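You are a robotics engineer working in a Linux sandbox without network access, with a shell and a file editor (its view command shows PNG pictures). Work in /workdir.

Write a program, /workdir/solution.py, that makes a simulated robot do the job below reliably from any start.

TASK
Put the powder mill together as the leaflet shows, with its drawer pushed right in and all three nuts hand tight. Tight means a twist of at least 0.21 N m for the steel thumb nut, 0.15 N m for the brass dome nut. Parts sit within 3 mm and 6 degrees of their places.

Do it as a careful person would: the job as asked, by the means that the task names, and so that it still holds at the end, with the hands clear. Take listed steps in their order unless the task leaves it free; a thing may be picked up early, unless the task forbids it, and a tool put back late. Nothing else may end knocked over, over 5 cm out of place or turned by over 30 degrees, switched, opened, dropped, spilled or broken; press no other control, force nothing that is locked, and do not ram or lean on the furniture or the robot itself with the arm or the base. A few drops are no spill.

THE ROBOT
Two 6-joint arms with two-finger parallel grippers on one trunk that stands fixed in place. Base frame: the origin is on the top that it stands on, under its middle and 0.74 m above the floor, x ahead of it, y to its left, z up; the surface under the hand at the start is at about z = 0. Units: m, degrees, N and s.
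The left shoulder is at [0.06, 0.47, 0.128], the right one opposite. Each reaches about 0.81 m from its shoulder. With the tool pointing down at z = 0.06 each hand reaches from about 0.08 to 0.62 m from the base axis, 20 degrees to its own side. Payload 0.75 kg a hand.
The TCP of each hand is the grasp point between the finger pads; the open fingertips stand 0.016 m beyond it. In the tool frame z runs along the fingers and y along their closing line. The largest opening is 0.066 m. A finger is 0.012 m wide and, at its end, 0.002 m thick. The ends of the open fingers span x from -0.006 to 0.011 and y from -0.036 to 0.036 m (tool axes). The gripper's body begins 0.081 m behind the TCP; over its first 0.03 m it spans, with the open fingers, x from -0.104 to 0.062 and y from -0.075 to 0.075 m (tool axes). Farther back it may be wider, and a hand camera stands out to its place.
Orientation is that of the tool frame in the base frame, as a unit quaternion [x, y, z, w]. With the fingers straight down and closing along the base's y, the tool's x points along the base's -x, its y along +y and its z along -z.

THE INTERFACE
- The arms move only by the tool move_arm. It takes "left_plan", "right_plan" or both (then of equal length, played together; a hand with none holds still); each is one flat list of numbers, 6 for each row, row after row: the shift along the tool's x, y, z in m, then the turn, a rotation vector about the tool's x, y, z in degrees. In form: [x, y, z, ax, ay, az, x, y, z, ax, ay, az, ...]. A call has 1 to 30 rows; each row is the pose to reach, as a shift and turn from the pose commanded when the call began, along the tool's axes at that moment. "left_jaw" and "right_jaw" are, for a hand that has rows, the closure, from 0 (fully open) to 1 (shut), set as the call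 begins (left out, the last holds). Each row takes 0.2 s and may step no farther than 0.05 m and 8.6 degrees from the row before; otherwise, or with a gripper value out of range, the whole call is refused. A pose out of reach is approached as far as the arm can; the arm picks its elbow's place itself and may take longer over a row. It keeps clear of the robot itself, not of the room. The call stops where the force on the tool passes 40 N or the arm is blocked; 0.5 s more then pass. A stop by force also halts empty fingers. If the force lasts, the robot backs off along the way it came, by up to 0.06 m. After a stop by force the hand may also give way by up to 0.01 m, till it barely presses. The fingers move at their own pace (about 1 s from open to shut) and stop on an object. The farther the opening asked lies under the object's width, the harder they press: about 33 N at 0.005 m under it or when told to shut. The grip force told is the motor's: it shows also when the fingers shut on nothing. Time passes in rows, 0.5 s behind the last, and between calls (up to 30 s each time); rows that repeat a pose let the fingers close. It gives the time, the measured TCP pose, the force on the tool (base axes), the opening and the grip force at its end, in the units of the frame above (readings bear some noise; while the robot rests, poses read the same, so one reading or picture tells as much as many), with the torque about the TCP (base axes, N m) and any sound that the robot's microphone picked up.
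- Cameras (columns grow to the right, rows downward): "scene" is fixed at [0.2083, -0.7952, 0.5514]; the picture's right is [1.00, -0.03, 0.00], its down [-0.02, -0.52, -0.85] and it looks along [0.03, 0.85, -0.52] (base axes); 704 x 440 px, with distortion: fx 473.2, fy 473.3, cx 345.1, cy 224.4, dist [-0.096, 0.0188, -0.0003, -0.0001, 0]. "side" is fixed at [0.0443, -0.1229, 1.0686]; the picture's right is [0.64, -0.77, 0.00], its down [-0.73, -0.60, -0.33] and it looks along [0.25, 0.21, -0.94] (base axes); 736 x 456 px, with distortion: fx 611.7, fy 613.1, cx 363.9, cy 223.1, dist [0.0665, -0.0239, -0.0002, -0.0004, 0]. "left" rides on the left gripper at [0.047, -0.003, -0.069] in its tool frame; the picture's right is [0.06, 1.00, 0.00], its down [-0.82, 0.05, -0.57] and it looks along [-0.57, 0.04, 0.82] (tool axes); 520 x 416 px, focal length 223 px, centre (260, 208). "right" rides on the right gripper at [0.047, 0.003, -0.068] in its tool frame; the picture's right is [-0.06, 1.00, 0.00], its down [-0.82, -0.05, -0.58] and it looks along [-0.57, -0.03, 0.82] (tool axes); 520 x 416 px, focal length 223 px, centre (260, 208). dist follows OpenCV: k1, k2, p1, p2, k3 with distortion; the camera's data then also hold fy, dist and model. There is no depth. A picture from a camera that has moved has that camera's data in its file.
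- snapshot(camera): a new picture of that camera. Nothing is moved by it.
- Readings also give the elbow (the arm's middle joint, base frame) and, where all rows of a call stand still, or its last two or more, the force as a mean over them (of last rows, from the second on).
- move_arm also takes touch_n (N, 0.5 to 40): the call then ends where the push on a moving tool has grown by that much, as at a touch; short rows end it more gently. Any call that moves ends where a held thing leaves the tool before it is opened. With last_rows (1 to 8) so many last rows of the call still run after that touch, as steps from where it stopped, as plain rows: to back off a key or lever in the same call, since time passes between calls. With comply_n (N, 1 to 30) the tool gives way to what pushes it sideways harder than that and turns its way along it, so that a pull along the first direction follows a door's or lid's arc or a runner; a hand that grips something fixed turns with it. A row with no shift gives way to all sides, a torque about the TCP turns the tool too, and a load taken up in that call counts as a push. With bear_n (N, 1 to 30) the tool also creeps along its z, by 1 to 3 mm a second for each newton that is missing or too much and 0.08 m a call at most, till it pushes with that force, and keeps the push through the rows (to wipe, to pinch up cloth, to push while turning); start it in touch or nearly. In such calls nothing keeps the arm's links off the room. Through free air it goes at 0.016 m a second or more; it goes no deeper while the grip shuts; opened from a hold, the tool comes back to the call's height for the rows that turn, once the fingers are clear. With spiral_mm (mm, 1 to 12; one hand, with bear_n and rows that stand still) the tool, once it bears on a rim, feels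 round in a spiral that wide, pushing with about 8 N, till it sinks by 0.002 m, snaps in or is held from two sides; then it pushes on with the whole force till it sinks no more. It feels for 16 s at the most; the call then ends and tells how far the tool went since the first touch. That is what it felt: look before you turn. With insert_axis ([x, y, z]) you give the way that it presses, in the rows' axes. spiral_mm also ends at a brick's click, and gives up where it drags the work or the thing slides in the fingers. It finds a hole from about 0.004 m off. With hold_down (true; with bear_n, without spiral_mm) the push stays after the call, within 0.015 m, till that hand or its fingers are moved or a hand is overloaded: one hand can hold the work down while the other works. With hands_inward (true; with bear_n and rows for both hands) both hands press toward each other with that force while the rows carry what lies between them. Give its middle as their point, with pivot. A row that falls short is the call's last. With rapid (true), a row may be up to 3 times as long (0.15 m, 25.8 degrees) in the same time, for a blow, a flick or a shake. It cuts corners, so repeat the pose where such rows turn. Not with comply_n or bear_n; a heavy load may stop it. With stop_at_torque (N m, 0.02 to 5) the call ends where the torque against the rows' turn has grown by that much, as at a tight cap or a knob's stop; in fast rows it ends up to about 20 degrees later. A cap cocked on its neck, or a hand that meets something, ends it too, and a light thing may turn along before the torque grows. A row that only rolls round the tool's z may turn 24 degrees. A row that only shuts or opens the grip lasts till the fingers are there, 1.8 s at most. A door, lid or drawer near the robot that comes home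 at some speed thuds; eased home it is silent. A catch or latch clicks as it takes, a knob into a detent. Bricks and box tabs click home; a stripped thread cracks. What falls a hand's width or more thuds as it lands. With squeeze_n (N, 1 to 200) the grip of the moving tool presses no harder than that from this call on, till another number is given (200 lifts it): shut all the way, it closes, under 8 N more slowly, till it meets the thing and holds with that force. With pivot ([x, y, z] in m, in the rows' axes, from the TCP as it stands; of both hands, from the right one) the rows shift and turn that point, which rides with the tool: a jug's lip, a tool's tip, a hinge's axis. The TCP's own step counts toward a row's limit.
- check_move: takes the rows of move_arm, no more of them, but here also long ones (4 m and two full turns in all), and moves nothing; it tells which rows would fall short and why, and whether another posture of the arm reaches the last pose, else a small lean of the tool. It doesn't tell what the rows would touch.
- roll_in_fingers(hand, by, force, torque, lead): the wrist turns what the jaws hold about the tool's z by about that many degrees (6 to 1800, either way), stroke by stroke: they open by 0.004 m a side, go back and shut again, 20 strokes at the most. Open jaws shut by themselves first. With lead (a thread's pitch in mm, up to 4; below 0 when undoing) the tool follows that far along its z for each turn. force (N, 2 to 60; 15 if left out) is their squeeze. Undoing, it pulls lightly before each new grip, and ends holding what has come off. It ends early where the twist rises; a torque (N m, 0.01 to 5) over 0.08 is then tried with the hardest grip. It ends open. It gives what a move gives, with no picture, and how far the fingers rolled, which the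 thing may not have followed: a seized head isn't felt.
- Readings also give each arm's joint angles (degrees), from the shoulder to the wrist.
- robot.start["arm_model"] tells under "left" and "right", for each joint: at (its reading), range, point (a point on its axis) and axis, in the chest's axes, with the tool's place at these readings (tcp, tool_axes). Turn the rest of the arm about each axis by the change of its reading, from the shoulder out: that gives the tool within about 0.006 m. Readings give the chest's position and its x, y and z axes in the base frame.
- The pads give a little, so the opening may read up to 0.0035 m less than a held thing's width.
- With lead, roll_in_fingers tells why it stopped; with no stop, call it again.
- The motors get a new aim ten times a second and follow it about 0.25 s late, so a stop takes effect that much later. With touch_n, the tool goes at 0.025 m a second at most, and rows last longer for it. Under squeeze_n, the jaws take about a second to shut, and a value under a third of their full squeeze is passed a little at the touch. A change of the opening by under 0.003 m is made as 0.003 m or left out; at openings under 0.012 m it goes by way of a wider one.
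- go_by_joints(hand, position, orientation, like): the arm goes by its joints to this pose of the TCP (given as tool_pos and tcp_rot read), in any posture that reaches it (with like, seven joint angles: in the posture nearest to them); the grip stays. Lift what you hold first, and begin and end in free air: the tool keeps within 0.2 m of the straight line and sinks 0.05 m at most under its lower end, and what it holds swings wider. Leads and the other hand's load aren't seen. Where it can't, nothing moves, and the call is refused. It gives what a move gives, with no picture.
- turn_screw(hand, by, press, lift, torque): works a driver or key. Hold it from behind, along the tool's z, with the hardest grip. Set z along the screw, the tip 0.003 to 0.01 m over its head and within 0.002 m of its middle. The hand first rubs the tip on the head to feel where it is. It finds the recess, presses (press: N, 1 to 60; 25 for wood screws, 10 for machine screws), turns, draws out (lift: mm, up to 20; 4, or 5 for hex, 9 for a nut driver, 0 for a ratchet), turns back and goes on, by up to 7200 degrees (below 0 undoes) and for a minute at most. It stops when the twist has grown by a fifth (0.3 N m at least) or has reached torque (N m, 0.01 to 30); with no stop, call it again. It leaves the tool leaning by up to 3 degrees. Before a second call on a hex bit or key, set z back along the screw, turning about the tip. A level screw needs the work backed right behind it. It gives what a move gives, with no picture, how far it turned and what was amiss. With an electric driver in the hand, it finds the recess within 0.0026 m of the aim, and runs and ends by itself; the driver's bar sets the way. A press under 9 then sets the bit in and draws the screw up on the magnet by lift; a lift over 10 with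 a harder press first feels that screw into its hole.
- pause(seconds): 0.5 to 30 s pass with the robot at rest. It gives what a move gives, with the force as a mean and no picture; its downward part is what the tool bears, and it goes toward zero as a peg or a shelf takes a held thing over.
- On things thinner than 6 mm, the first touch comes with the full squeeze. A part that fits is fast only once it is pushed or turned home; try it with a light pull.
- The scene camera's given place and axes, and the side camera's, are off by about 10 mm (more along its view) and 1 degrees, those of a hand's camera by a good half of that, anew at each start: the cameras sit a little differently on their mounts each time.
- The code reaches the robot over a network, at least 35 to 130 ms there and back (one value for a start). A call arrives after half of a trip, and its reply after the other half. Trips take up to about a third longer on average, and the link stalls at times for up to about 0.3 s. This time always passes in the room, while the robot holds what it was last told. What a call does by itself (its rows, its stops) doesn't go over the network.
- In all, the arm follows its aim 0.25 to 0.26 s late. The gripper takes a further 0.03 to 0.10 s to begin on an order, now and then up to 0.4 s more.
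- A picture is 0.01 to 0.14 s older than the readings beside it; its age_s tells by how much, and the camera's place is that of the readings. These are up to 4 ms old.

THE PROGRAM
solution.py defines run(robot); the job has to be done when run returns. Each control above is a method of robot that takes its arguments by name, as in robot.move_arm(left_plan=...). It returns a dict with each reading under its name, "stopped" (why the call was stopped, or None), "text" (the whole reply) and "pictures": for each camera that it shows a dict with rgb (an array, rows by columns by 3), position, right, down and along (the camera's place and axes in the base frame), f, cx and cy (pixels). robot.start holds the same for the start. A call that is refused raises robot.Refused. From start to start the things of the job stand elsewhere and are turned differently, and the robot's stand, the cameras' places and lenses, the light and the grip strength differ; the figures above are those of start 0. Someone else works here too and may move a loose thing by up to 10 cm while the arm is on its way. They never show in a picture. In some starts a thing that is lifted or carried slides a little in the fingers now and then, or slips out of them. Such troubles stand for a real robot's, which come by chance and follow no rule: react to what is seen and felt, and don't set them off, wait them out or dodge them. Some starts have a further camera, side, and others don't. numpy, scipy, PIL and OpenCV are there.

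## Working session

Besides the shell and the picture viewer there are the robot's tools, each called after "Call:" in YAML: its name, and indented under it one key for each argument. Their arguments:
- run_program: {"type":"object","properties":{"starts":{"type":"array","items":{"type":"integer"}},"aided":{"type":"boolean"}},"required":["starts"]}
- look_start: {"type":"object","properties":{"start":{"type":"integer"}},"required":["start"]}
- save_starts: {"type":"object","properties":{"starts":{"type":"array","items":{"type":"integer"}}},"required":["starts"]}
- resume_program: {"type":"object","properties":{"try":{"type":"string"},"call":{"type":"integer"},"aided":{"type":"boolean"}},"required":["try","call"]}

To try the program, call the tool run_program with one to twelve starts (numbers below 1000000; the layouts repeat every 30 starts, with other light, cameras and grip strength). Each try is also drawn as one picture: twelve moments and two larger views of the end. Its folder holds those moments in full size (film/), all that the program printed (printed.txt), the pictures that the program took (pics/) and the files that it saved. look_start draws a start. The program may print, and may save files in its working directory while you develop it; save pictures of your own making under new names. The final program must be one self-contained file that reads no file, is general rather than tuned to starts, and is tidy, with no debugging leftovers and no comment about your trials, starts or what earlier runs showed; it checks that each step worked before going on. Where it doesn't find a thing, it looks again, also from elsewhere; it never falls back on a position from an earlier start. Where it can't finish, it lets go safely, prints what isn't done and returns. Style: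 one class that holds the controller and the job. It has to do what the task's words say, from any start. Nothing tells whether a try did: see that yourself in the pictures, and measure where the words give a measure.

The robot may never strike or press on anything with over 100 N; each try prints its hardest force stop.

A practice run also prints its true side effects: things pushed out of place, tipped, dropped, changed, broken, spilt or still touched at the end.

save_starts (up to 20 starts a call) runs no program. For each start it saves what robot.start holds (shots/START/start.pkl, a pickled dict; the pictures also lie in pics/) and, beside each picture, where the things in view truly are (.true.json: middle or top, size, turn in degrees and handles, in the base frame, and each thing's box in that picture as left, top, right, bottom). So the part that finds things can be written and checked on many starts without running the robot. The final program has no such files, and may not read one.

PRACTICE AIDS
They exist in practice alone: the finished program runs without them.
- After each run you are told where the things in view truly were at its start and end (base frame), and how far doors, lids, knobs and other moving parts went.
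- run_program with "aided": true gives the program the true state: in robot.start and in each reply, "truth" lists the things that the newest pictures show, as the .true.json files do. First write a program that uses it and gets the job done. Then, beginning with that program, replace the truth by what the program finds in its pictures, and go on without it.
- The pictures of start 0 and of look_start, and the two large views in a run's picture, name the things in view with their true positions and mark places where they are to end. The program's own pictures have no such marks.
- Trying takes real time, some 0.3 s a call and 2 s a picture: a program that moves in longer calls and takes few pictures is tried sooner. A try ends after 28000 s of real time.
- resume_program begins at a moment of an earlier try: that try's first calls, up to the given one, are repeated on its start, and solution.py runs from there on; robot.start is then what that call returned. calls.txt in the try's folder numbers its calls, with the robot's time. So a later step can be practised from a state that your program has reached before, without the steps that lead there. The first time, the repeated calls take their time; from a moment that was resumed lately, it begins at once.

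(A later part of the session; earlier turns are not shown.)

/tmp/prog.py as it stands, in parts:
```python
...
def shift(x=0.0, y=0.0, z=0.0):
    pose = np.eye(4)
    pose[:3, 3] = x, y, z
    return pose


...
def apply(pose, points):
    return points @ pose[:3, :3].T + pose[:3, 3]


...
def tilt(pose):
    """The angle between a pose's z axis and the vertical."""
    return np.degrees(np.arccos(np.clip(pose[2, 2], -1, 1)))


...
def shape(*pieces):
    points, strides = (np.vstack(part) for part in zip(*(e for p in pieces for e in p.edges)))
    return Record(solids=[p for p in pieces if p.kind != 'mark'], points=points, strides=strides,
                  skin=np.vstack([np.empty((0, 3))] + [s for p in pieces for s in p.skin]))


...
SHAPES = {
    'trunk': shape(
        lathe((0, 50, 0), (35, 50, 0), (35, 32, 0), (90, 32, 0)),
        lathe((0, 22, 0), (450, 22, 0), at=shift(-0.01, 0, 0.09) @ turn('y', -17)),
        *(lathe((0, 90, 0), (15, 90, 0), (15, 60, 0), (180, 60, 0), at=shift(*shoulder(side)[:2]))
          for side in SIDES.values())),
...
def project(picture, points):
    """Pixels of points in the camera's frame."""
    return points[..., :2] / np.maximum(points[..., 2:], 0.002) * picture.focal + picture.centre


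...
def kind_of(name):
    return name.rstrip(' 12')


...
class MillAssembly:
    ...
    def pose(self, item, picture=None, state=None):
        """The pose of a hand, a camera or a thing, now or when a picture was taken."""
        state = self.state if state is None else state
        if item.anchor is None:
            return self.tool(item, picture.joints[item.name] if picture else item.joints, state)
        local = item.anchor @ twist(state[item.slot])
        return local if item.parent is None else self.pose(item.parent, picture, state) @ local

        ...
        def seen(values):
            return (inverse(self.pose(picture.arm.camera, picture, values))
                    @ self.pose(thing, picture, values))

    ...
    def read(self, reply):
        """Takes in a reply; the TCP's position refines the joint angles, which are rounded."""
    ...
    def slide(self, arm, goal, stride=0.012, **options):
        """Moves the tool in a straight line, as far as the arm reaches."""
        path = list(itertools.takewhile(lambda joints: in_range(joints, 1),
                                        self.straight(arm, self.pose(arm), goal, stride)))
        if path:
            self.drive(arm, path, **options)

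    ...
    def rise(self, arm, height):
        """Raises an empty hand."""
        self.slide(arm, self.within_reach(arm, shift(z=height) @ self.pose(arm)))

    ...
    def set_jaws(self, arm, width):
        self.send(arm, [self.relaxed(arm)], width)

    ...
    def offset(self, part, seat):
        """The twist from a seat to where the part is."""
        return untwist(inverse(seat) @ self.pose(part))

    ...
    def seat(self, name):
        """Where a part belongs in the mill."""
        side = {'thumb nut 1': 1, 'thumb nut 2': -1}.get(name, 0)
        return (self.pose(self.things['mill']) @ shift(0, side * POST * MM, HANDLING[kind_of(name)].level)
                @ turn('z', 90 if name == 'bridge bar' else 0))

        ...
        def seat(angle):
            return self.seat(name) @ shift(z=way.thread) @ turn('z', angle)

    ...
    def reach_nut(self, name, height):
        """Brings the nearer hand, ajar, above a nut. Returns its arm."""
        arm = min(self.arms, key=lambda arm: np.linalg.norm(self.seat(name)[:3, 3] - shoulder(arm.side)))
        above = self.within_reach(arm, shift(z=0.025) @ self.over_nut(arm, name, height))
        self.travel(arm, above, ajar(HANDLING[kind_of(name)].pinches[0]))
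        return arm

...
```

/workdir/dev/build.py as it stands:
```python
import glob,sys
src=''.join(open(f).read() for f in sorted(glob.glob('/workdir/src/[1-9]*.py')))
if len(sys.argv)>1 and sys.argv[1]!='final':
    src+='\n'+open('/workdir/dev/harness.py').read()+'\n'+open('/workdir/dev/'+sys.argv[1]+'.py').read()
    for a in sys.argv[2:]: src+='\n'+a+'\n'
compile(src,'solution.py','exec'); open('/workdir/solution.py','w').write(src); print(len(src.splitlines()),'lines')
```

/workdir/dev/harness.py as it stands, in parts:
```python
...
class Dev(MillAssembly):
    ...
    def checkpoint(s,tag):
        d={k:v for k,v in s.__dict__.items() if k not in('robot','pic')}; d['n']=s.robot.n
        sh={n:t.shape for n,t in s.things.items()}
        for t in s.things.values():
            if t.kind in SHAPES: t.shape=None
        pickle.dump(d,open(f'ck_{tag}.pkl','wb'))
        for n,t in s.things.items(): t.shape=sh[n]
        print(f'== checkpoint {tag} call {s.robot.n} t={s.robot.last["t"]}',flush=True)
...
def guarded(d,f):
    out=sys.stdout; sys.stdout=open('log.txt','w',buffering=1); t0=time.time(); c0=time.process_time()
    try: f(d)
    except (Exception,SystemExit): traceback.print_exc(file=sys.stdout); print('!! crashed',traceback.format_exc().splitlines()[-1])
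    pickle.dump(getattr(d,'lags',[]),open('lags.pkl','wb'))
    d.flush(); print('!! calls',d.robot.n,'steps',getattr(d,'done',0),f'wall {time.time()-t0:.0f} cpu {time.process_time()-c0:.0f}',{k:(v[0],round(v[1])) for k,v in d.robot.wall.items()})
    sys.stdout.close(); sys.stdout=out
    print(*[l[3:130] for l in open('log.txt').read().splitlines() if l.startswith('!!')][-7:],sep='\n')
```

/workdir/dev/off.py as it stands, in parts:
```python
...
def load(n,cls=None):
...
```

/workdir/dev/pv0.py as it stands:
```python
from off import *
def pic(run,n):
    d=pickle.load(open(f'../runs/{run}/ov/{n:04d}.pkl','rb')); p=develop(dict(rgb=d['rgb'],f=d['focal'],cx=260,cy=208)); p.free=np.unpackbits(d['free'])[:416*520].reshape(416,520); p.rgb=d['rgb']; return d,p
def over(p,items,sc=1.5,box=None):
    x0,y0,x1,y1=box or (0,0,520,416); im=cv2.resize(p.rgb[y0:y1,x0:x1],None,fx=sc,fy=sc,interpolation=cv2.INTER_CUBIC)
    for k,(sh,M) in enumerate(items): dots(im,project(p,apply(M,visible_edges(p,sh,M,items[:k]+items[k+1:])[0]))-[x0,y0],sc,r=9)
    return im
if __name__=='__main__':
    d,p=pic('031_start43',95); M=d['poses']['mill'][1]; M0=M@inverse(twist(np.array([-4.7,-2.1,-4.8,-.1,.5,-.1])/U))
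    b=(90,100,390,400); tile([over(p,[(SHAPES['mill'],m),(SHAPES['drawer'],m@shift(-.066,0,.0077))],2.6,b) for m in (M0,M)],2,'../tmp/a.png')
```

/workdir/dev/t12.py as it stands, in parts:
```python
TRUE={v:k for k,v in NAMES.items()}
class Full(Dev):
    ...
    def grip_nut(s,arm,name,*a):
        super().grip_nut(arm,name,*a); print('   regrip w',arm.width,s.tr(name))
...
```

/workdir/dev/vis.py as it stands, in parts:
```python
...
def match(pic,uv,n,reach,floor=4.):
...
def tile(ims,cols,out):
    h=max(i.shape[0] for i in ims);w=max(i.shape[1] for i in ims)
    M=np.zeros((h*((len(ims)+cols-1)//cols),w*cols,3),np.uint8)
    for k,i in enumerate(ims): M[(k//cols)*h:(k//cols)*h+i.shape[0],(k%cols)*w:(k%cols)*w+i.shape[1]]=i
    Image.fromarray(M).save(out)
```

```bash
cd /workdir/runs; awk '/===== tighten the thumb nut 2/,/===== put in the collar/' 053_start241/log.txt | cut -c1-120 | grep -v settle | tail -88
```

```text
===== tighten the thumb nut 2 # 442
   regrip w 0.0269 true [  0.7 -51.5 149. ] y103 t0 est [ -0. -52. 149.] y90 t0.0
    twist 0.06 wound 160 w 0.0269 tcp [ -0.3 -53.6 169.7]
   regrip w 0.0264 true [  0.7 -51.5 148. ] y144 t0 est [  0. -52. 148.] y-0 t0.0
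    twist 0.10 wound 160 w 0.0264 tcp [  0.  -53.7 166.6]
   regrip w 0.0269 true [  0.7 -51.5 147. ] y-174 t0 est [  0.  -52.  146.9] y-0 t0.0
    twist 0.05 wound 159 w 0.0265 tcp [ -0.1 -53.  164.7]
   regrip w 0.0269 true [  0.7 -51.5 146. ] y-137 t0 est [  0.  -52.  145.9] y0 t0.0
    twist 0.01 wound 159 w 0.0269 tcp [ -0.2 -52.6 164.4]
   regrip w 0.0262 true [  0.7 -51.5 145. ] y-94 t0 est [  0.  -52.  144.9] y0 t0.0
    twist 0.07 wound 159 w 0.0262 tcp [ -0.5 -52.7 164.8]
   regrip w 0.0269 true [  0.7 -51.5 144. ] y-53 t0 est [  0.  -52.  143.8] y-0 t0.0
    twist 0.11 wound 160 w 0.0269 tcp [ -0.1 -54.  164.5]
   regrip w 0.0269 true [  0.7 -51.5 143. ] y-14 t0 est [  0.  -52.  142.8] y-0 t0.0
  #495 move_arm {'stopped': 'stopped in row 17 (right hand): the torque grew by the amount asked; the commanded pose is 
    twist 0.21 wound 104 w 0.0262 tcp [  0.2 -52.1 162.2]
    twist 0.18 wound 108 w 0.0264 tcp [ -0.2 -51.8 162.2]
    twist 0.25 wound 114 w 0.0265 tcp [ -0.5 -51.5 162.4]
    twist 0.33 wound 118 w 0.0267 tcp [ -1.  -50.5 162.5]
    twist 0.12 wound 124 w 0.0265 tcp [ -1.4 -49.4 162.3]
  DRAWN [0.18 0.27] idle 0.07
   regrip w 0.0264 true [  0.7 -51.5 142. ] y90 t0 est [  0. -52. 142.] y-0 t0.0
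  #510 move_arm {'stopped': 'stopped in row 2 (right hand): the torque grew by the amount asked; the commanded pose is n
    twist 0.27 wound -155 w 0.0265 tcp [ -2.5 -53.7 162.4]
    twist 0.27 wound -150 w 0.0269 tcp [ -2.7 -53.6 162.4]
    twist 0.21 wound -145 w 0.0269 tcp [ -3.1 -53.5 162.7]
    twist 0.07 wound -140 w 0.0267 tcp [ -3.3 -53.3 162.7]
    twist 0.02 wound -134 w 0.0264 tcp [ -3.7 -53.  162.5]
    twist 0.26 wound -130 w 0.0264 tcp [ -3.9 -52.8 162.6]
    twist 0.28 wound -125 w 0.0265 tcp [ -4.4 -52.4 162.5]
    twist 0.23 wound -120 w 0.0269 tcp [ -5.  -52.  162.6]
  DRAWN [0.2  0.21] idle 0.07
   regrip w 0.0262 true [  0.7 -51.5 142. ] y88 t0 est [ -0. -52. 142.] y-0 t0.0
  #529 move_arm {'stopped': 'stopped in row 2 (right hand): the torque grew by the amount asked; the commanded pose is n
    twist 0.30 wound -154 w 0.0264 tcp [  1.1 -51.2 162.9]
    twist 0.32 wound -150 w 0.0265 tcp [  1.9 -51.2 163. ]
    twist 0.09 wound -144 w 0.0264 tcp [  2.8 -50.8 163.1]
    twist 0.11 wound -139 w 0.0258 tcp [  4.1 -50.8 163.5]
  DRAWN [0.24 0.26] idle 0.07
   regrip w 0.0262 true [  0.7 -51.5 142. ] y87 t0 est [ -0. -52. 142.] y-0 t0.0
  #543 move_arm {'stopped': 'stopped in row 2 (right hand): the torque grew by the amount asked; the commanded pose is n
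    twist 0.29 wound -154 w 0.0264 tcp [  0.7 -51.2 163.8]
    twist 0.25 wound -149 w 0.0265 tcp [  1.5 -50.7 164.1]
    twist 0.09 wound -143 w 0.0262 tcp [  2.9 -50.5 164. ]
  DRAWN [0.18 0.22] idle 0.07
   regrip w 0.0262 true [  0.7 -51.5 142. ] y86 t0 est [ -0. -52. 142.] y0 t0.0
  #556 move_arm {'stopped': 'stopped in row 2 (right hand): the torque grew by the amount asked; the commanded pose is n
    twist 0.34 wound -154 w 0.0264 tcp [  1.2 -51.2 162.6]
    twist 0.29 wound -149 w 0.0265 tcp [  2.  -50.9 162.7]
    twist 0.13 wound -143 w 0.0262 tcp [  3.2 -50.9 162.8]
    twist 0.16 wound -139 w 0.0258 tcp [  4.4 -50.7 162.6]
  DRAWN [0.22 0.27] idle 0.07
  #565 fit thumb nut 2 True a=[0.63 0.63] d=[ 0.  -0.1  0.4  0.2 -0.1  0. ]
  CONFIRM thumb nut 2 true [  0.7 -51.5 142. ] y85 t0 est [  0. -52. 142.] y-0 t0.0
== checkpoint 12 call 565 t=772.5
===== put in the collar # 565
```

```bash
cd /workdir/dev; cp -r ../src ../tmp/src_053; cp t12.py t20.py; cat >> t20.py <<'E'
class Lose(Full):
    todo={'thumb nut 1','dome nut'}
    def steps(s): return [(t,(lambda:None) if t in('tighten the thumb nut 2',) else f) for t,f in super().steps()]
    def tighten(s,name):
        if name in s.todo:
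            s.todo=s.todo-{name}; h=s.offset(s.things[name],s.seat(name))[2]; arm=s.reach_nut(name,h); s.grip_nut(arm,name,h)
            s.rise(arm,.045); s.slide(arm,shift(-.03,arm.side*.13,0)@s.pose(arm)); s.slide(arm,shift(z=-.1)@s.pose(arm)); s.set_jaws(arm,.05); s.rise(arm,.12); print('!! lost',name)
        return super().tighten(name)
    def search(s):
        super().search()
        if s.sought: p=s.pose(s.things[s.sought]); print('  FOUND',s.sought,np.round(apply(p,s.things[s.sought].shape.skin.mean(0))*1000),'tilt %.0f'%tilt(p),'TRUE',s.robot.seen.get(TRUE[kind_of(s.sought)]))
        s.checkpoint(f'{s.done:02d}m{s.mishaps}')
    def look(s,arm):
        p=super().look(arm); d={}
        for t in s.robot.truth or []: d.setdefault(t['name'],[]).append((t['centre'],t['yaw'],t['tilt']))
        s.robot.seen.update(d); return p
def run(robot): guarded(Lose(robot),Lose.run)
E
sed -i "s/if l.startswith('!!')\]\[-7:\]/if l.startswith('!!')][-10:]/" harness.py; python build.py t20 "MAXCALLS=1500"
```

```text
2161 lines
```

Call:
run_program:
  starts: [327,304,310,316,322]
  aided: true

```text
start 327: the program ran to its end; ended at 1755 s after 1500 calls; force stops 2, the hardest at 40 N; side effects: mill crank nut is still touched; picture: runs/054_start327/film.png
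truly, at the start (base frame, m): powder drawer middle [0.197, 0.171, 0.017], turned -84.0 degrees; ring burr middle [0.208, -0.048, 0.011], turned 20.0 degrees; burr spindle middle [0.384, 0.288, 0.078], turned -90.0 degrees; brass hopper middle [0.438, 0.089, 0.027], turned -127.0 degrees; green bridge bar middle [0.378, -0.321, 0.006], turned 21.0 degrees; cream spacer collar middle [0.217, -0.308, 0.009], turned -132.0 degrees; red crank middle [0.394, -0.137, 0.022], turned -178.0 degrees; steel thumb nut middle [0.223, 0.033, 0.007], turned 101.0 degrees; steel thumb nut middle [0.188, -0.196, 0.007], turned -46.0 degrees; brass dome nut middle [0.483, -0.201, 0.011], turned 8.0 degrees; mill leaflet middle [0.624, 0.041, 0.133], turned -89.0 degrees; red spring clip middle [0.275, 0.458, 0.016], turned -83.0 degrees; red spring clip middle [0.37, 0.458, 0.016], turned -95.0 degrees
truly, at the end (base frame, m): powder drawer middle [0.324, 0.013, 0.025], turned -89.0 degrees; ring burr middle [0.342, 0.012, 0.073], turned 44.0 degrees; burr spindle middle [0.342, 0.013, 0.132], turned -136.0 degrees; brass hopper middle [0.342, 0.011, 0.097], turned -166.0 degrees; green bridge bar middle [0.342, 0.014, 0.136], turned -91.0 degrees; cream spacer collar middle [0.341, 0.015, 0.151], turned 102.0 degrees; red crank middle [0.313, -0.006, 0.195], turned -136.0 degrees; steel thumb nut middle [0.342, 0.065, 0.149], turned -25.0 degrees; steel thumb nut middle [0.342, -0.039, 0.157], turned -16.0 degrees; brass dome nut middle [0.339, 0.011, 0.209], turned -52.0 degrees; red spring clip middle [0.275, 0.458, 0.016], turned -83.0 degrees; red spring clip middle [0.37, 0.458, 0.016], turned -95.0 degrees; pale mould half middle [0.332, 0.548, 0.023], turned 5.0 degrees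; mill leaflet middle [0.626, 0.042, 0.133], turned -89.0 degrees; mould leaflet middle [0.586, 0.721, 0.133], turned -90.0 degrees
#378 tighten the thumb nut 1: the fingers missed the thumb nut 1
#418 tighten the thumb nut 1: the thumb nut 1 is not on its seat
#674 tighten the dome nut: the left arm fell short: stopped in row 5 (left hand): the force on the tool passed its limit at 40 
#688 tighten the dome nut: the dome nut is not on its seat
#913 tighten the dome nut: the dome nut does not go down
#1008 tighten the dome nut: the left arm fell short: stopped in row 1 (left hand): the force on the tool passed its limit at 40
#1243 tighten the dome nut: the dome nut is not on its seat
#1491 tighten the dome nut: the dome nut does not go down
crashed SystemExit: too many calls
calls 1501 steps 15 wall 2384 cpu 185 {'go_by_joints': (26, 33), 'move_arm': (1065, 1868), 'snapshot': (409, 251)}

start 304: the program ran to its end; ended at 1110 s after 911 calls; force stops 0; side effects: mill crank nut is still touched; picture: runs/054_start304/film.png
truly, at the start (base frame, m): powder drawer middle [0.207, 0.162, 0.017], turned 30.0 degrees; ring burr middle [0.438, 0.362, 0.011], turned -87.0 degrees; burr spindle middle [0.391, 0.262, 0.078], turned -95.0 degrees; brass hopper middle [0.393, 0.131, 0.027], turned 73.0 degrees; green bridge bar middle [0.153, -0.18, 0.006], turned 99.0 degrees; cream spacer collar middle [0.447, -0.114, 0.009], turned 175.0 degrees; red crank middle [0.255, -0.206, 0.022], turned 80.0 degrees; steel thumb nut middle [0.201, -0.002, 0.007], turned 141.0 degrees; steel thumb nut middle [0.364, -0.128, 0.007], turned 104.0 degrees; brass dome nut middle [0.35, -0.184, 0.011], turned -71.0 degrees; mill leaflet middle [0.614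, -0.01, 0.133], turned -95.0 degrees; red spring clip middle [0.297, 0.442, 0.016], turned -88.0 degrees; red spring clip middle [0.392, 0.433, 0.016], turned -100.0 degrees
truly, at the end (base frame, m): powder drawer middle [0.309, -0.005, 0.025], turned -95.0 degrees; ring burr middle [0.326, -0.008, 0.073], turned -121.0 degrees; burr spindle middle [0.326, -0.007, 0.121], turned -127.0 degrees; brass hopper middle [0.327, -0.009, 0.097], turned 180.0 degrees; green bridge bar middle [0.326, -0.007, 0.136], turned 85.0 degrees; cream spacer collar middle [0.326, -0.007, 0.151], turned 166.0 degrees; red crank middle [0.35, 0.024, 0.181], turned 53.0 degrees; steel thumb nut middle [0.33, 0.044, 0.149], turned 47.0 degrees; steel thumb nut middle [0.321, -0.059, 0.157], turned 144.0 degrees; brass dome nut middle [0.332, -0.006, 0.206], turned -163.0 degrees; red spring clip middle [0.297, 0.442, 0.016], turned -88.0 degrees; pale mould half middle [0.361, 0.526, 0.023], turned 0.0 degrees; red spring clip middle [0.392, 0.433, 0.016], turned -100.0 degrees; mill leaflet middle [0.614, -0.01, 0.133], turned -95.0 degrees; mould leaflet middle [0.629, 0.677, 0.133], turned -95.0 degrees
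lost thumb nut 1
#347 tighten the thumb nut 1: the fingers missed the thumb nut 1
#387 tighten the thumb nut 1: the thumb nut 1 is not on its seat
lost dome nut
#648 tighten the dome nut: the fingers missed the dome nut
#665 tighten the dome nut: the dome nut is not on its seat
#852 tighten the dome nut: the dome nut does not go down
calls 911 steps 15 wall 1124 cpu 129 {'go_by_joints': (46, 37), 'move_arm': (618, 785), 'snapshot': (247, 120)}

start 310: the program ran to its end; ended at 1187 s after 842 calls; force stops 0; side effects: none; picture: runs/054_start310/film.png
truly, at the start (base frame, m): powder drawer middle [0.201, 0.114, 0.017], turned -143.0 degrees; ring burr middle [0.314, 0.155, 0.011], turned 78.0 degrees; burr spindle middle [0.381, 0.198, 0.078], turned -99.0 degrees; brass hopper middle [0.406, 0.064, 0.027], turned -148.0 degrees; green bridge bar middle [0.101, -0.101, 0.006], turned -88.0 degrees; cream spacer collar middle [0.288, -0.355, 0.009], turned -153.0 degrees; red crank middle [0.392, -0.08, 0.022], turned -63.0 degrees; steel thumb nut middle [0.167, -0.057, 0.007], turned -179.0 degrees; steel thumb nut middle [0.255, -0.217, 0.007], turned 15.0 degrees; brass dome nut middle [0.211, -0.359, 0.011], turned -39.0 degrees; mill leaflet middle [0.578, -0.103, 0.133], turned -99.0 degrees; red spring clip middle [0.3, 0.384, 0.016], turned -92.0 degrees; red spring clip middle [0.394, 0.368, 0.016], turned -104.0 degrees
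truly, at the end (base frame, m): powder drawer middle [0.279, -0.063, 0.025], turned -100.0 degrees; ring burr middle [0.296, -0.067, 0.073], turned 70.0 degrees; burr spindle middle [0.297, -0.067, 0.12], turned -130.0 degrees; brass hopper middle [0.296, -0.068, 0.097], turned -91.0 degrees; green bridge bar middle [0.297, -0.066, 0.136], turned -99.0 degrees; cream spacer collar middle [0.288, -0.355, 0.009], turned -153.0 degrees; red crank middle [0.393, -0.207, 0.022], turned 60.0 degrees; steel thumb nut middle [0.288, -0.118, 0.156], turned 68.0 degrees; steel thumb nut middle [-0.068, -0.388, 0.014], turned 41.0 degrees; brass dome nut middle [0.211, -0.359, 0.011], turned -39.0 degrees; mill leaflet middle [0.578, -0.103, 0.133], turned -99.0 degrees; pale mould half middle [0.37, 0.463, 0.023], turned -4.0 degrees; red spring clip middle [0.3, 0.384, 0.016], turned -92.0 degrees; red spring clip middle [0.394, 0.368, 0.016], turned -104.0 degrees; mould leaflet middle [0.648, 0.594, 0.133], turned -99.0 degrees; dark mould half middle [0.427, 0.809, 0.023], turned -13.0 degrees
#416 tighten the thumb nut 1: the fingers missed the thumb nut 1
#454 tighten the thumb nut 1: the thumb nut 1 is not on its seat
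#495 tighten the thumb nut 1: the thumb nut 1 is not where it was
#621 tighten the thumb nut 1: there is no way to take the thumb nut 1
#660 tighten the thumb nut 1: the thumb nut 1 is not where it was
#721 tighten the thumb nut 1: there is no way to take the thumb nut 1
#762 tighten the thumb nut 1: the thumb nut 1 is not where it was
#799 tighten the thumb nut 1: there is no way to take the thumb nut 1
#838 tighten the thumb nut 1: the thumb nut 1 is not where it was
calls 842 steps 10 wall 1185 cpu 288 {'go_by_joints': (22, 18), 'move_arm': (547, 707), 'snapshot': (273, 119)}

start 316: the program ran to its end; ended at 1130 s after 996 calls; force stops 0; side effects: mill crank nut is still touched; picture: runs/054_start316/film.png
truly, at the start (base frame, m): powder drawer middle [0.238, 0.164, 0.017], turned 176.0 degrees; ring burr middle [0.451, 0.328, 0.011], turned 104.0 degrees; burr spindle middle [0.342, 0.291, 0.078], turned -82.0 degrees; brass hopper middle [0.112, 0.132, 0.027], turned 149.0 degrees; green bridge bar middle [0.131, -0.197, 0.006], turned 23.0 degrees; cream spacer collar middle [0.479, -0.087, 0.009], turned -157.0 degrees; red crank middle [0.186, -0.069, 0.022], turned -120.0 degrees; steel thumb nut middle [0.293, -0.08, 0.007], turned 173.0 degrees; steel thumb nut middle [0.426, -0.188, 0.007], turned -90.0 degrees; brass dome nut middle [0.486, -0.242, 0.011], turned 5.0 degrees; mill leaflet middle [0.609, 0.047, 0.133], turned -82.0 degrees; red spring clip middle [0.304, 0.458, 0.016], turned -87.0 degrees; red spring clip middle [0.21, 0.445, 0.016], turned -75.0 degrees
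truly, at the end (base frame, m): powder drawer middle [0.323, 0.01, 0.025], turned -82.0 degrees; ring burr middle [0.34, 0.013, 0.073], turned 23.0 degrees; burr spindle middle [0.34, 0.013, 0.12], turned -116.0 degrees; brass hopper middle [0.34, 0.012, 0.097], turned 23.0 degrees; green bridge bar middle [0.34, 0.014, 0.136], turned -82.0 degrees; cream spacer collar middle [0.34, 0.013, 0.151], turned -136.0 degrees; red crank middle [0.322, -0.021, 0.181], turned -116.0 degrees; steel thumb nut middle [0.333, 0.065, 0.149], turned 138.0 degrees; steel thumb nut middle [0.347, -0.038, 0.157], turned -67.0 degrees; brass dome nut middle [0.338, 0.013, 0.209], turned -32.0 degrees; mill leaflet middle [0.609, 0.047, 0.133], turned -82.0 degrees
lost thumb nut 1
#385 tighten the thumb nut 1: the fingers missed the thumb nut 1
#426 tighten the thumb nut 1: the thumb nut 1 is not on its seat
#665 put in the dome nut: the dome nut slipped out of the fingers
lost dome nut
#744 tighten the dome nut: the fingers missed the dome nut
#762 tighten the dome nut: the dome nut is not on its seat
#944 tighten the dome nut: the dome nut does not go down
calls 996 steps 15 wall 1176 cpu 139 {'go_by_joints': (48, 36), 'move_arm': (676, 819), 'snapshot': (272, 124)}

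start 322: the program ran to its end; ended at 1742 s after 1348 calls; force stops 1, the hardest at 40 N; side effects: none; picture: runs/054_start322/film.png
truly, at the start (base frame, m): powder drawer middle [0.258, 0.174, 0.017], turned -154.0 degrees; ring burr middle [0.117, 0.027, 0.011], turned -3.0 degrees; burr spindle middle [0.338, 0.267, 0.078], turned -88.0 degrees; brass hopper middle [0.184, 0.337, 0.027], turned -125.0 degrees; green bridge bar middle [0.088, -0.102, 0.006], turned 0.0 degrees; cream spacer collar middle [0.47, -0.29, 0.009], turned 122.0 degrees; red crank middle [0.198, -0.368, 0.022], turned 45.0 degrees; steel thumb nut middle [0.215, -0.117, 0.007], turned 19.0 degrees; steel thumb nut middle [0.37, -0.231, 0.007], turned 179.0 degrees; brass dome nut middle [0.558, -0.301, 0.011], turned -130.0 degrees; mill leaflet middle [0.511, 0.049, 0.133], turned -98.0 degrees
truly, at the end (base frame, m): powder drawer middle [0.289, -0.008, 0.025], turned -88.0 degrees; ring burr middle [0.307, -0.009, 0.073], turned -59.0 degrees; burr spindle middle [0.307, -0.009, 0.121], turned -9.0 degrees; brass hopper middle [0.307, -0.009, 0.097], turned 48.0 degrees; green bridge bar middle [0.307, -0.008, 0.136], turned -88.0 degrees; cream spacer collar middle [0.308, -0.009, 0.151], turned 155.0 degrees; red crank middle [0.325, -0.043, 0.183], turned -64.0 degrees; steel thumb nut middle [0.304, 0.043, 0.149], turned -64.0 degrees; steel thumb nut middle [0.307, -0.061, 0.157], turned 17.0 degrees; brass dome nut middle [0.308, -0.009, 0.189], turned -112.0 degrees; red spring clip middle [0.318, 0.437, 0.016], turned -93.0 degrees; pale mould half middle [0.276, 0.525, 0.023], turned 7.0 degrees; red spring clip middle [0.223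, 0.434, 0.016], turned -81.0 degrees; mill leaflet middle [0.511, 0.049, 0.133], turned -98.0 degrees; mould leaflet middle [0.524, 0.708, 0.133], turned -88.0 degrees
#928 turn the crank to its place: the crank does not point the right way
#980 turn the crank to its place: the crank does not point the right way
#1031 turn the crank to its place: the crank does not point the right way
#1085 turn the crank to its place: the crank does not point the right way
#1137 turn the crank to its place: the crank does not point the right way
#1186 turn the crank to its place: the crank does not point the right way
#1239 turn the crank to its place: the crank does not point the right way
#1293 turn the crank to its place: the crank does not point the right way
#1344 turn the crank to its place: the crank does not point the right way
calls 1348 steps 16 wall 1861 cpu 148 {'go_by_joints': (52, 35), 'move_arm': (996, 1487), 'snapshot': (300, 146)}
```

```bash
cd /workdir/runs; for s in 304 316 327 322; do echo == $s; awk '/lost dome nut|#674/{f=1} f' 054_start$s/log.txt | grep -E 'FOUND|take |taken|^!!|let go|CONFIRM' | head -14 | cut -c1-170; done; grep -E 'FOUND|^!!' 054_start310/log.txt | cut -c1-220 | head
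```

```text
== 304
!! lost dome nut
!! #648 tighten the dome nut: the fingers missed the dome nut
  FOUND dome nut [329.  -3. 194.] tilt 0 TRUE [([0.288, -0.133, 0.01], 177.0, 136)]
  CONFIRM dome nut true [ -28.2 -127.5   -8. ] y-178 t136 est [  2.1  -0.  184.3] y60 t0.8
!! #665 tighten the dome nut: the dome nut is not on its seat
  FOUND dome nut [ 291. -128.    9.] tilt 0 TRUE [([0.288, -0.133, 0.01], 177.0, 136)]
 take dome nut right pinch [0. 0. 7.] cost 1.2+1.2+2.5
  taken w 0.0253 true [ -27.  -129.4   -8. ] y180 t134 est [ -26.7 -128.7   -0. ] y50 t0.0
!! #852 tighten the dome nut: the dome nut does not go down
===== let go # 875
let go: there is no room to put down the dome nut
let go: there is no room to put down the dome nut
let go: there is no room to put down the dome nut
let go: there is no room to put down the dome nut
== 316
!! lost dome nut
!! #744 tighten the dome nut: the fingers missed the dome nut
  FOUND dome nut [343.  16. 194.] tilt 0 TRUE [([0.317, 0.128, 0.013], -77.0, 90)]
  CONFIRM dome nut true [ -7.4 117.1  -2. ] y-85 t90 est [ -0.1  -0.2 185.5] y-105 t0.2
!! #762 tighten the dome nut: the dome nut is not on its seat
  FOUND dome nut [323. 132.   9.] tilt 0 TRUE [([0.317, 0.128, 0.013], -77.0, 90)]
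 take dome nut left pinch [0. 0. 7.] cost 1.1+1.7+2.4
  taken w 0.0208 true [ -7.2 119.   -3. ] y-84 t90 est [ -5.7 117.6   0. ] y97 t0.0
!! #944 tighten the dome nut: the dome nut does not go down
===== let go # 965
let go: there is no room to put down the dome nut
let go: there is no room to put down the dome nut
let go: there is no room to put down the dome nut
let go: there is no room to put down the dome nut
== 327
!! #674 tighten the dome nut: the left arm fell short: stopped in row 5 (left hand): the force on the tool passed its limit at 40 N (the readings are from after the stop)
  FOUND dome nut [341.  11. 194.] tilt 0 TRUE [([0.342, 0.013, 0.195], 154.0, 0)]
  CONFIRM dome nut true [-212.   92.   -2.] y-44 t90 est [ -3.1  -2.7 176.8] y-105 t1.8
!! #688 tighten the dome nut: the dome nut is not on its seat
  FOUND dome nut [128. 101.   9.] tilt 0 TRUE [([0.132, 0.105, 0.013], -44.0, 90)]
 take dome nut left pinch [0. 0. 7.] cost 0.6+0.7+2.8
  taken w 0.0204 true [-214.   94.   -5.] y-69 t87 est [-212.4   88.2    0. ] y106 t0.0
!! #913 tighten the dome nut: the dome nut does not go down
  let go dome nut w 0.0203
  FOUND dome nut [216. 238.   9.] tilt 0 TRUE [([0.218, 0.241, 0.012], -39.0, 90)]
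 take dome nut left pinch [0. 0. 7.] cost 1.4+0.7+2.8
  taken w 0.0208 true [-128.  227.   -3.] y-43 t89 est [-126.2  225.    -0. ] y136 t0.0
!! #1008 tighten the dome nut: the left arm fell short: stopped in row 1 (left hand): the force on the tool passed its limit at 40 N (the readings are from after the stop
  let go dome nut w 0.0207
== 322
!! #152 put in the ring burr: the ring burr is not where it was
  FOUND ring burr [281. 190.  10.] tilt 0 TRUE [([0.274, 0.19, 0.011], 80.0, 0)]
!! lost thumb nut 1
!! #416 tighten the thumb nut 1: the fingers missed the thumb nut 1
  FOUND thumb nut 1 [312. -16. 157.] tilt 0 TRUE [([0.288, -0.118, 0.156], 68.0, 0), ([-0.068, -0.388, 0.014], 41.0, 90)]
!! #454 tighten the thumb nut 1: the thumb nut 1 is not on its seat
  FOUND thumb nut 1 [ 364. -125.   13.] tilt 90 TRUE [([0.288, -0.118, 0.156], 68.0, 0), ([-0.068, -0.388, 0.014], 41.0, 90)]
!! #495 tighten the thumb nut 1: the thumb nut 1 is not where it was
  FOUND thumb nut 1 [ 366. -127.   13.] tilt 89 TRUE [([0.288, -0.118, 0.156], 68.0, 0), ([-0.068, -0.388, 0.014], 41.0, 90)]
!! #621 tighten the thumb nut 1: there is no way to take the thumb nut 1
```

```bash
cd /workdir/runs; for s in 304 316 327; do awk '/lost dome nut|#674/{f=1} f' 054_start$s/log.txt | grep -A6 ' take dome' | grep 'fit dome' | cut -c1-120; done; cat ../src/60_plan.py
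```

```text
  #704 fit dome nut True a=[0.59 0.58] d=[ 0.3 -1.1  0.  -0.  -0.   0. ]
  #707 fit dome nut True a=[0.55 0.55] d=[-0.2 -0.1  0.  -0.   0.  -0. ]
  #714 fit dome nut True a=[0.59 0.66 0.65] d=[-0.8 -1.3  2.1 -0.4  1.   0. ]
  #800 fit dome nut True a=[0.51 0.51] d=[ 0.3  0.6  0.1 -0.  -0.   0. ]
  #803 fit dome nut True a=[0.46 0.46] d=[ 0.1  0.   0.1 -0.  -0.  -0. ]
  #808 fit dome nut True a=[0.51 0.55 0.47] d=[ 1.3 -1.9  0.4  0.9 -1.2  0. ]
  #726 fit dome nut True a=[0.58 0.56] d=[-0.3 -2.1  0.3 -0.   0.1 -0. ]
  #728 fit dome nut True a=[0.48 0.5 ] d=[ 0.3 -0.5  0.1  0.  -0.   0. ]
  #734 fit dome nut True a=[0.31 0.35 0.34] d=[-0.1 -1.1 -0.1  1.2  3.1  0. ]
  #967 fit dome nut True a=[0.53 0.53] d=[-0.5 -0.8  0.1 -0.  -0.  -0. ]
  #970 fit dome nut True a=[0.46 0.46] d=[-0.6 -0.9  0.  -0.   0.  -0. ]
  #974 fit dome nut True a=[0.44 0.41 0.4 ] d=[ 0.1  2.1  1.  -1.  -1.4  0. ]
  #1064 fit dome nut True a=[0.57 0.57] d=[ 1.   1.8  0.3  0.   0.  -0. ]
  #1066 fit dome nut True a=[0.49 0.48] d=[0.3 0.5 0.6 0.  0.  0. ]
  #1070 fit dome nut True a=[0.42 0.42 0.46] d=[ 0.3 -1.8  0.5  0.7 -0.1  0. ]
  #1281 fit dome nut True a=[0.5  0.54] d=[ 1.4 -2.   0.2  0.   0.   0. ]
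  #1283 fit dome nut True a=[0.44 0.47] d=[-1.6  1.2  0.7  0.1  0.1  0.1]
    # ------------------------------------------------------------------ planning

    def other(self, arm):
        return self.arms[arm is self.arms[0]]

    def relief(self, without=None, hand=None):
        """The height map of all that stands on the bench, and of a hand above it."""
        clouds = [apply(self.pose(thing), thing.shape.skin) for thing in self.things.values()
                  if thing is not without and not any(arm.load is thing for arm in self.arms)]
        if hand:
            clouds.append(apply(self.pose(hand), gripper_points(hand.width)))
        points, relief = np.vstack(clouds), self.clutter.copy()
        np.maximum.at(relief, cells(points), points[:, 2].astype(np.float32))
        return relief

    def held(self, arm):
        """The pose of the load in the tool's frame."""
        return arm.load.anchor @ twist(self.state[arm.load.slot])

    def stations(self, arm, joints):
        """Joint waypoints above and around a pose, drawn toward the shoulder where need be."""
        moves = [shift(z=z) for z in (0.02, 0.05, 0.09, 0.14, 0.2, 0.27, 0.35)]
        moves += [turn('z', angle) @ shift(x=x, z=z) @ turn('z', -angle)
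                  for angle in range(0, 360, 45) for x, z in ((0.05, 0.005), (0.11, 0.02), (0.08, 0.1))]
        for move in moves:
            tool = move @ arm_links(arm.side, joints)[2]
            for _ in range(30):
                if arm_joints(arm.side, tool)[2] > EASY_BEND:
                    break
                tool[:2, 3] += 0.015 * (shoulder(arm.side) - tool[:3, 3])[:2]
            station = arm_joints(arm.side, tool)
            if in_range(station) and body_room(arm.side, station) > 0.015:
                yield station

    def route(self, arm, goal, width):
        """The shortest joint path to a goal that keeps the hand and its load off everything."""
        reliefs = grown(self.relief(hand=self.other(arm)))
        points = np.vstack([gripper_points(width), finger_points(arm.width)])
        if arm.load:
            points = np.vstack([points, apply(self.held(arm), arm.load.shape.skin[::7])])
        ends = [self.tool(arm, joints) for joints in (arm.joints, goal)]

        def free(joints, widest):
            tool = self.tool(arm, joints)
            margin = min(widest, *(0.3 * gap(tool, end) for end in ends))
            if margin < 1.5 * MARGINS[0]:
                return True
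            moved = apply(tool, points)
            relief = reliefs[np.searchsorted(MARGINS, margin, side='right') - 1]
            return np.all(moved[:, 2] - margin > relief[cells(moved)])

        stations = [*self.stations(arm, arm.joints), *self.stations(arm, goal)]
        for widest in MARGINS[:0:-1]:
            nodes = np.array([arm.joints, goal, *(joints for joints in stations if free(joints, widest))])
            tools = [self.tool(arm, joints) for joints in nodes]
            length = np.array([[gap(a, b) for a in tools] for b in tools]) + 0.03
            length += MM * np.abs(nodes[:, None] - nodes).max(2)
            checked = set()
            while (before := dijkstra(length, indices=0, return_predecessors=True)[1])[1] >= 0:
                path = [1]
                while path[0] != 0:
                    path.insert(0, before[path[0]])
                for a, b in set(zip(path, path[1:])) - checked:
                    steps = np.linspace(nodes[a], nodes[b], int(length[a, b] / 0.012) + 2)
                    if not all(free(joints, widest) for joints in self.random.permutation(steps)):
                        length[a, b] = length[b, a] = 0
                        break
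                    checked.add((a, b))
                else:
                    return np.repeat(nodes[path[1:]], 2, axis=0)[:-1]
        raise Mishap(f'the {arm.name} arm has no free way')

    def travel(self, arm, tool, width=None, alone=True):
        """Takes the tool to a pose over whatever is in the way; the other arm makes room."""
        if alone and abs(self.other(arm).joints[0]) > 8:
            self.park(self.other(arm))
        self.drive(arm, self.route(arm, self.joints_for(arm, tool), width or arm.width), width)

    def park(self, arm):
        rest = arm_joints(arm.side, shift(0.3, arm.side * SHOULDER[1], 0.28) @ DOWN)
        self.drive(arm, self.route(arm, rest, arm.width))

    def effort(self, arm, tool, lift, reliefs, points):
        """How awkward it is to come down by lift to this pose; infinite where it can't be done."""
        low, high = self.joints_for(arm, tool), self.joints_for(arm, shift(z=lift) @ tool)
        if not (in_range(low) and in_range(high)) or np.abs(high - low).max() > 60:
            return np.inf
        room = clearance(reliefs, apply(tool, points))
        cramped = max(0, 0.025 - body_room(arm.side, low)) if room else np.inf
        if cramped > 0.04:
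            return np.inf
        glance = 180 - tilt(tool @ arm.camera.anchor)
        return (0.016 / room + 300 * cramped + max(0, 50 - high[2]) / 20 + max(0, glance - 45) / 15
                + max(0, 25 - abs(low[4])) / 10 + abs(low[3]) / 100 + abs(low[5]) / 400)

    def grips(self, holds):
        """All the ways to hold a part by these pinches; after mishaps, chance has a say in their cost."""
        return [Record(arm=arm, hold=hold, grasp=grasp_pose(hold, flip, lean),
                       cost=hold.cost + abs(lean) / 20 + self.random.uniform(0, max(0, self.mishaps - 1)))
                for arm in self.arms for hold in holds for flip in hold.flips for lean in hold.leans]

    def easiest(self, grip, poses, lift, reliefs, opening):
        """The least effort of a grip at any of these poses of the part, and which pose that is."""
        points = gripper_points(opening(grip.hold))
        return min((self.effort(grip.arm, pose @ grip.grasp, lift, reliefs, points), k)
                   for k, pose in enumerate(poses))

    def rate_grips(self, part, seats, lift, holds):
        """The grips, each with its effort of taking the part and of coming down on the best seat."""
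        reliefs, grips = grown(self.relief(without=part)), self.grips(holds)
        turns = HANDLING[part.kind].turns
        lying = [self.pose(part) @ turn('z', angle) for angle in turns]
        for grip in grips:
            grip.take, which = self.easiest(grip, lying, 0.04, reliefs, gape)
            grip.turn = turns[which]
            grip.put, grip.seat = self.easiest(grip, seats, lift, reliefs, ajar) if seats else (0, None)
            grip.put += 2 * grip.hold.cost
        return grips

    def overturned(self, part):
        return part.kind in TIPS and tilt(self.pose(part)) > TIPS[part.kind][0] + 25

    def free_spots(self, part, origin):
        """Poses at which a part would stand well apart from everything, the nearest first.

        A part that is overturned can only be turned half way back in one grip.
        """
        relief = self.relief(without=part)
        relief[cells(apply(self.pose(self.things['mill']), DOORWAY))] = 1
        taken, turns = cv2.dilate(relief, disc(0.035)) > 0, HANDLING[part.kind].turns
        rests = [turn('z', angle) for angle in range(0, 360 // len(turns), 30)]
        if self.overturned(part):
            half_way = next(tipped_rests(part.kind))
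            rests = [turn('z', angle) @ half_way for angle in range(0, 360, 60)]
        spots = [shift(x, y) @ rest for x in np.arange(0.14, 0.47, 0.04)
                 for y in np.arange(-0.44, 0.45, 0.04) for rest in rests]
        return sorted((spot for spot in spots if not taken[cells(apply(spot, part.shape.skin[::5]))].any()),
                      key=lambda spot: np.linalg.norm(spot[:3, 3] - origin))

    def plan_relay(self, part, grips, onward=True):
        """The best grip and spot for moving a part on the bench, with the effort of going on."""
        def best_few(effort):
            usable = sorted((grip for grip in grips if effort(grip) < np.inf), key=effort)
            return [grip for arm in self.arms for grip in [grip for grip in usable if grip.arm is arm][:4]]

        def least(few, effort, poses, opening):
            options = [(*self.easiest(grip, poses, 0.04, reliefs, opening), grip) for grip in few]
            return min(((effort(grip) + there, k, grip) for there, k, grip in options),
                       key=lambda option: option[0], default=(np.inf, 0, None))

        def taking(grip):
            return grip.cost + grip.take

        def putting(grip):
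            return grip.cost + grip.put

        reliefs, origin = grown(self.relief(without=part)), self.pose(part)[:3, 3]
        takers, putters, best = best_few(taking), best_few(putting), Record(cost=np.inf)
        if not (takers and putters):
            return best
        floor = min(map(taking, takers)) + 0.8 + onward * (min(map(putting, putters)) + 0.8)
        turns = HANDLING[part.kind].turns
        for spot in self.free_spots(part, origin):
            way = 5 * np.linalg.norm(spot[:3, 3] - origin)
            if floor + way > best.cost:
                break
            poses = [spot @ turn('z', angle) for angle in turns[::1 + len(turns) // 20]]
            cost, which, grip = least(takers, taking, poses, ajar)
            if onward and cost < best.cost:
                cost += least(putters, putting, poses, gape)[0]
            if cost + way < best.cost:
                best = Record(cost=cost + way, grip=grip, spot=poses[which])
        return best
```

```bash
cd /workdir/dev; cat > dn1.py <<'E'
from pv0 import *
import sys
def crop(r,n,name='dome nut',h=45,sc=3,M=None):
    d,p=pic(r,n); M=d['poses'][name][1] if M is None else M; c=project(p,apply(M,SHAPES[kind_of(name)].skin.mean(0))).astype(int).clip(h,[520-h,416-h])
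    im=over(p,[],sc,(c[0]-h,c[1]-h,c[0]+h,c[1]+h)); cv2.putText(im,f'{r[-3:]} {n}',(5,20),0,.6,(255,255,0),2); return im
if __name__=='__main__':
    L=[(304,704),(304,707),(304,714),(316,800),(316,803),(316,808),(327,726),(327,728),(327,734),(327,967),(327,970),(327,974),(327,1064),(327,1066),(327,1070)]
    tile([crop(f'054_start{s}',n) for s,n in L],6,'../tmp/a.png')
E
python dn1.py
```

```text
(no output)
```

View /workdir/tmp/a.png

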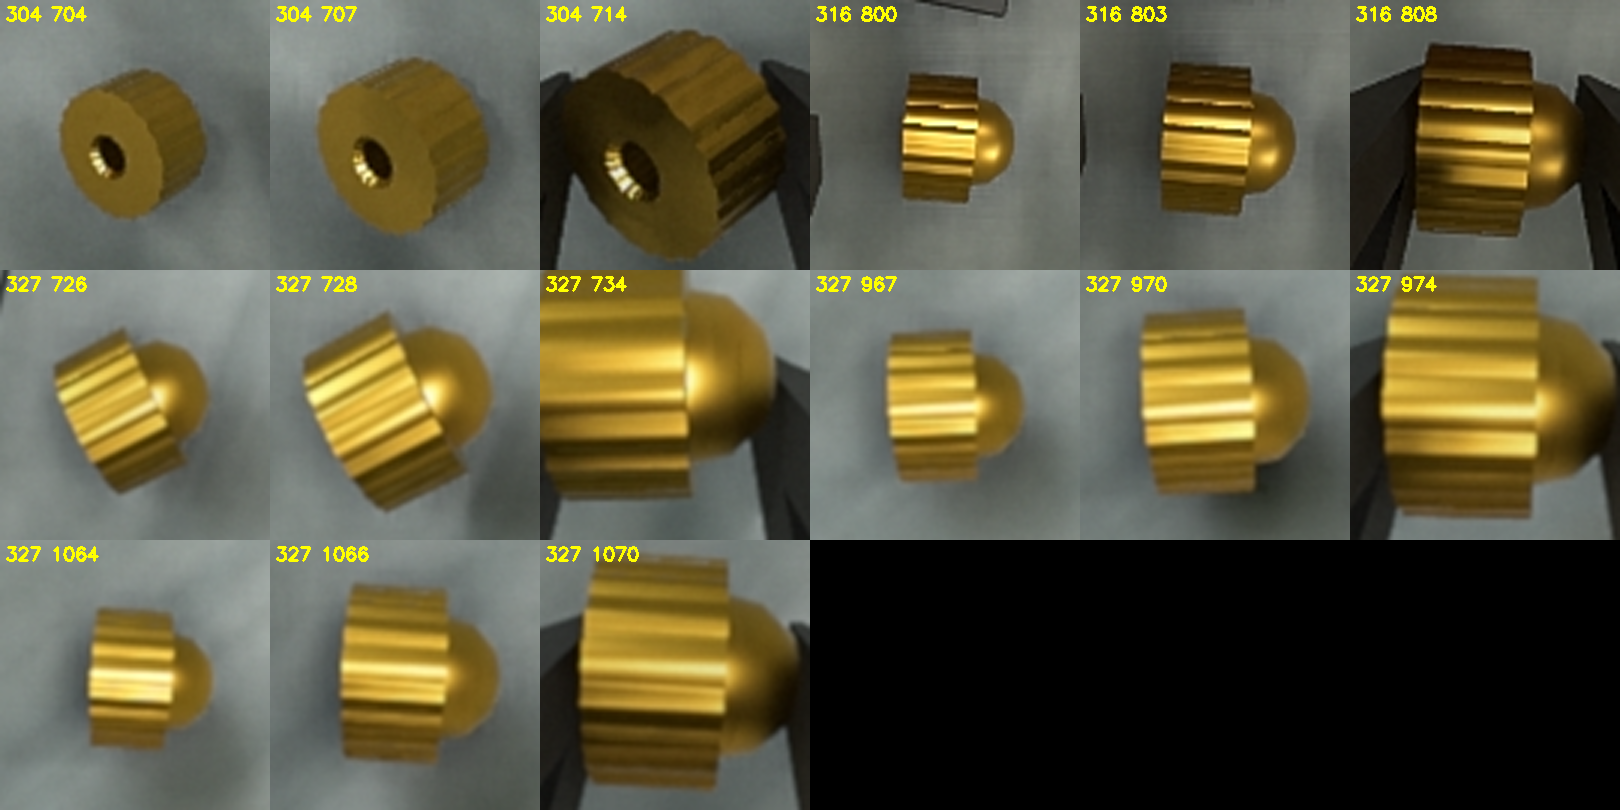

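```bash
cd /workdir/dev; cat > dn2.py <<'E'
"""collects first close pictures of takes after a fall"""
from pv0 import *
import glob,re,os
TRUE={'ring burr':'ring burr','collar':'cream spacer collar','thumb nut':'steel thumb nut','dome nut':'brass dome nut'}
S=[]
for f in sorted(glob.glob('../runs/0[345]*/log.txt')):
    L=open(f).read().splitlines(); run=f.split('/')[2]
    for i,l in enumerate(L):
        m=re.match(r' take (.*) (left|right) pinch',l)
        if not m or kind_of(m[1]) not in TRUE: continue
        for k in range(i+1,min(i+4,len(L))):
            n=re.match(r'  #(\d+) fit '+m[1],L[k])
            if n: break
        if not n or not os.path.exists(f'../runs/{run}/ov/{int(n[1]):04d}.pkl'): continue
        d=pickle.load(open(f'../runs/{run}/ov/{int(n[1]):04d}.pkl','rb')); P=d['cam']@d['poses'][m[1]][1]; mid=apply(P,SHAPES[kind_of(m[1])].skin.mean(0))
        T=[t for t in d['truth'] or [] if t['name']==TRUE[kind_of(m[1])] and np.linalg.norm(np.array(t['centre'])-mid)<.016 and t['centre'][2]<.03]
        if T: S.append((run,int(n[1]),m[1],T[0]['tilt'],round(tilt(P))))
pickle.dump(S,open('../tmp/dn2.pkl','wb'))
import collections
print(collections.Counter((kind_of(s[2]),int(round(s[3]/15)*15),int(round(s[4]/45)*45)) for s in S))
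E
python dn2.py
```

```text
Counter({('thumb nut', 0, 0): 241, ('ring burr', 0, 0): 166, ('collar', 0, 0): 105, ('dome nut', 0, 0): 88, ('thumb nut', 180, 0): 9, ('dome nut', 90, 0): 4, ('thumb nut', 180, 180): 3, ('thumb nut', 90, 90): 3, ('dome nut', 135, 0): 2, ('collar', 90, 90): 1})
```

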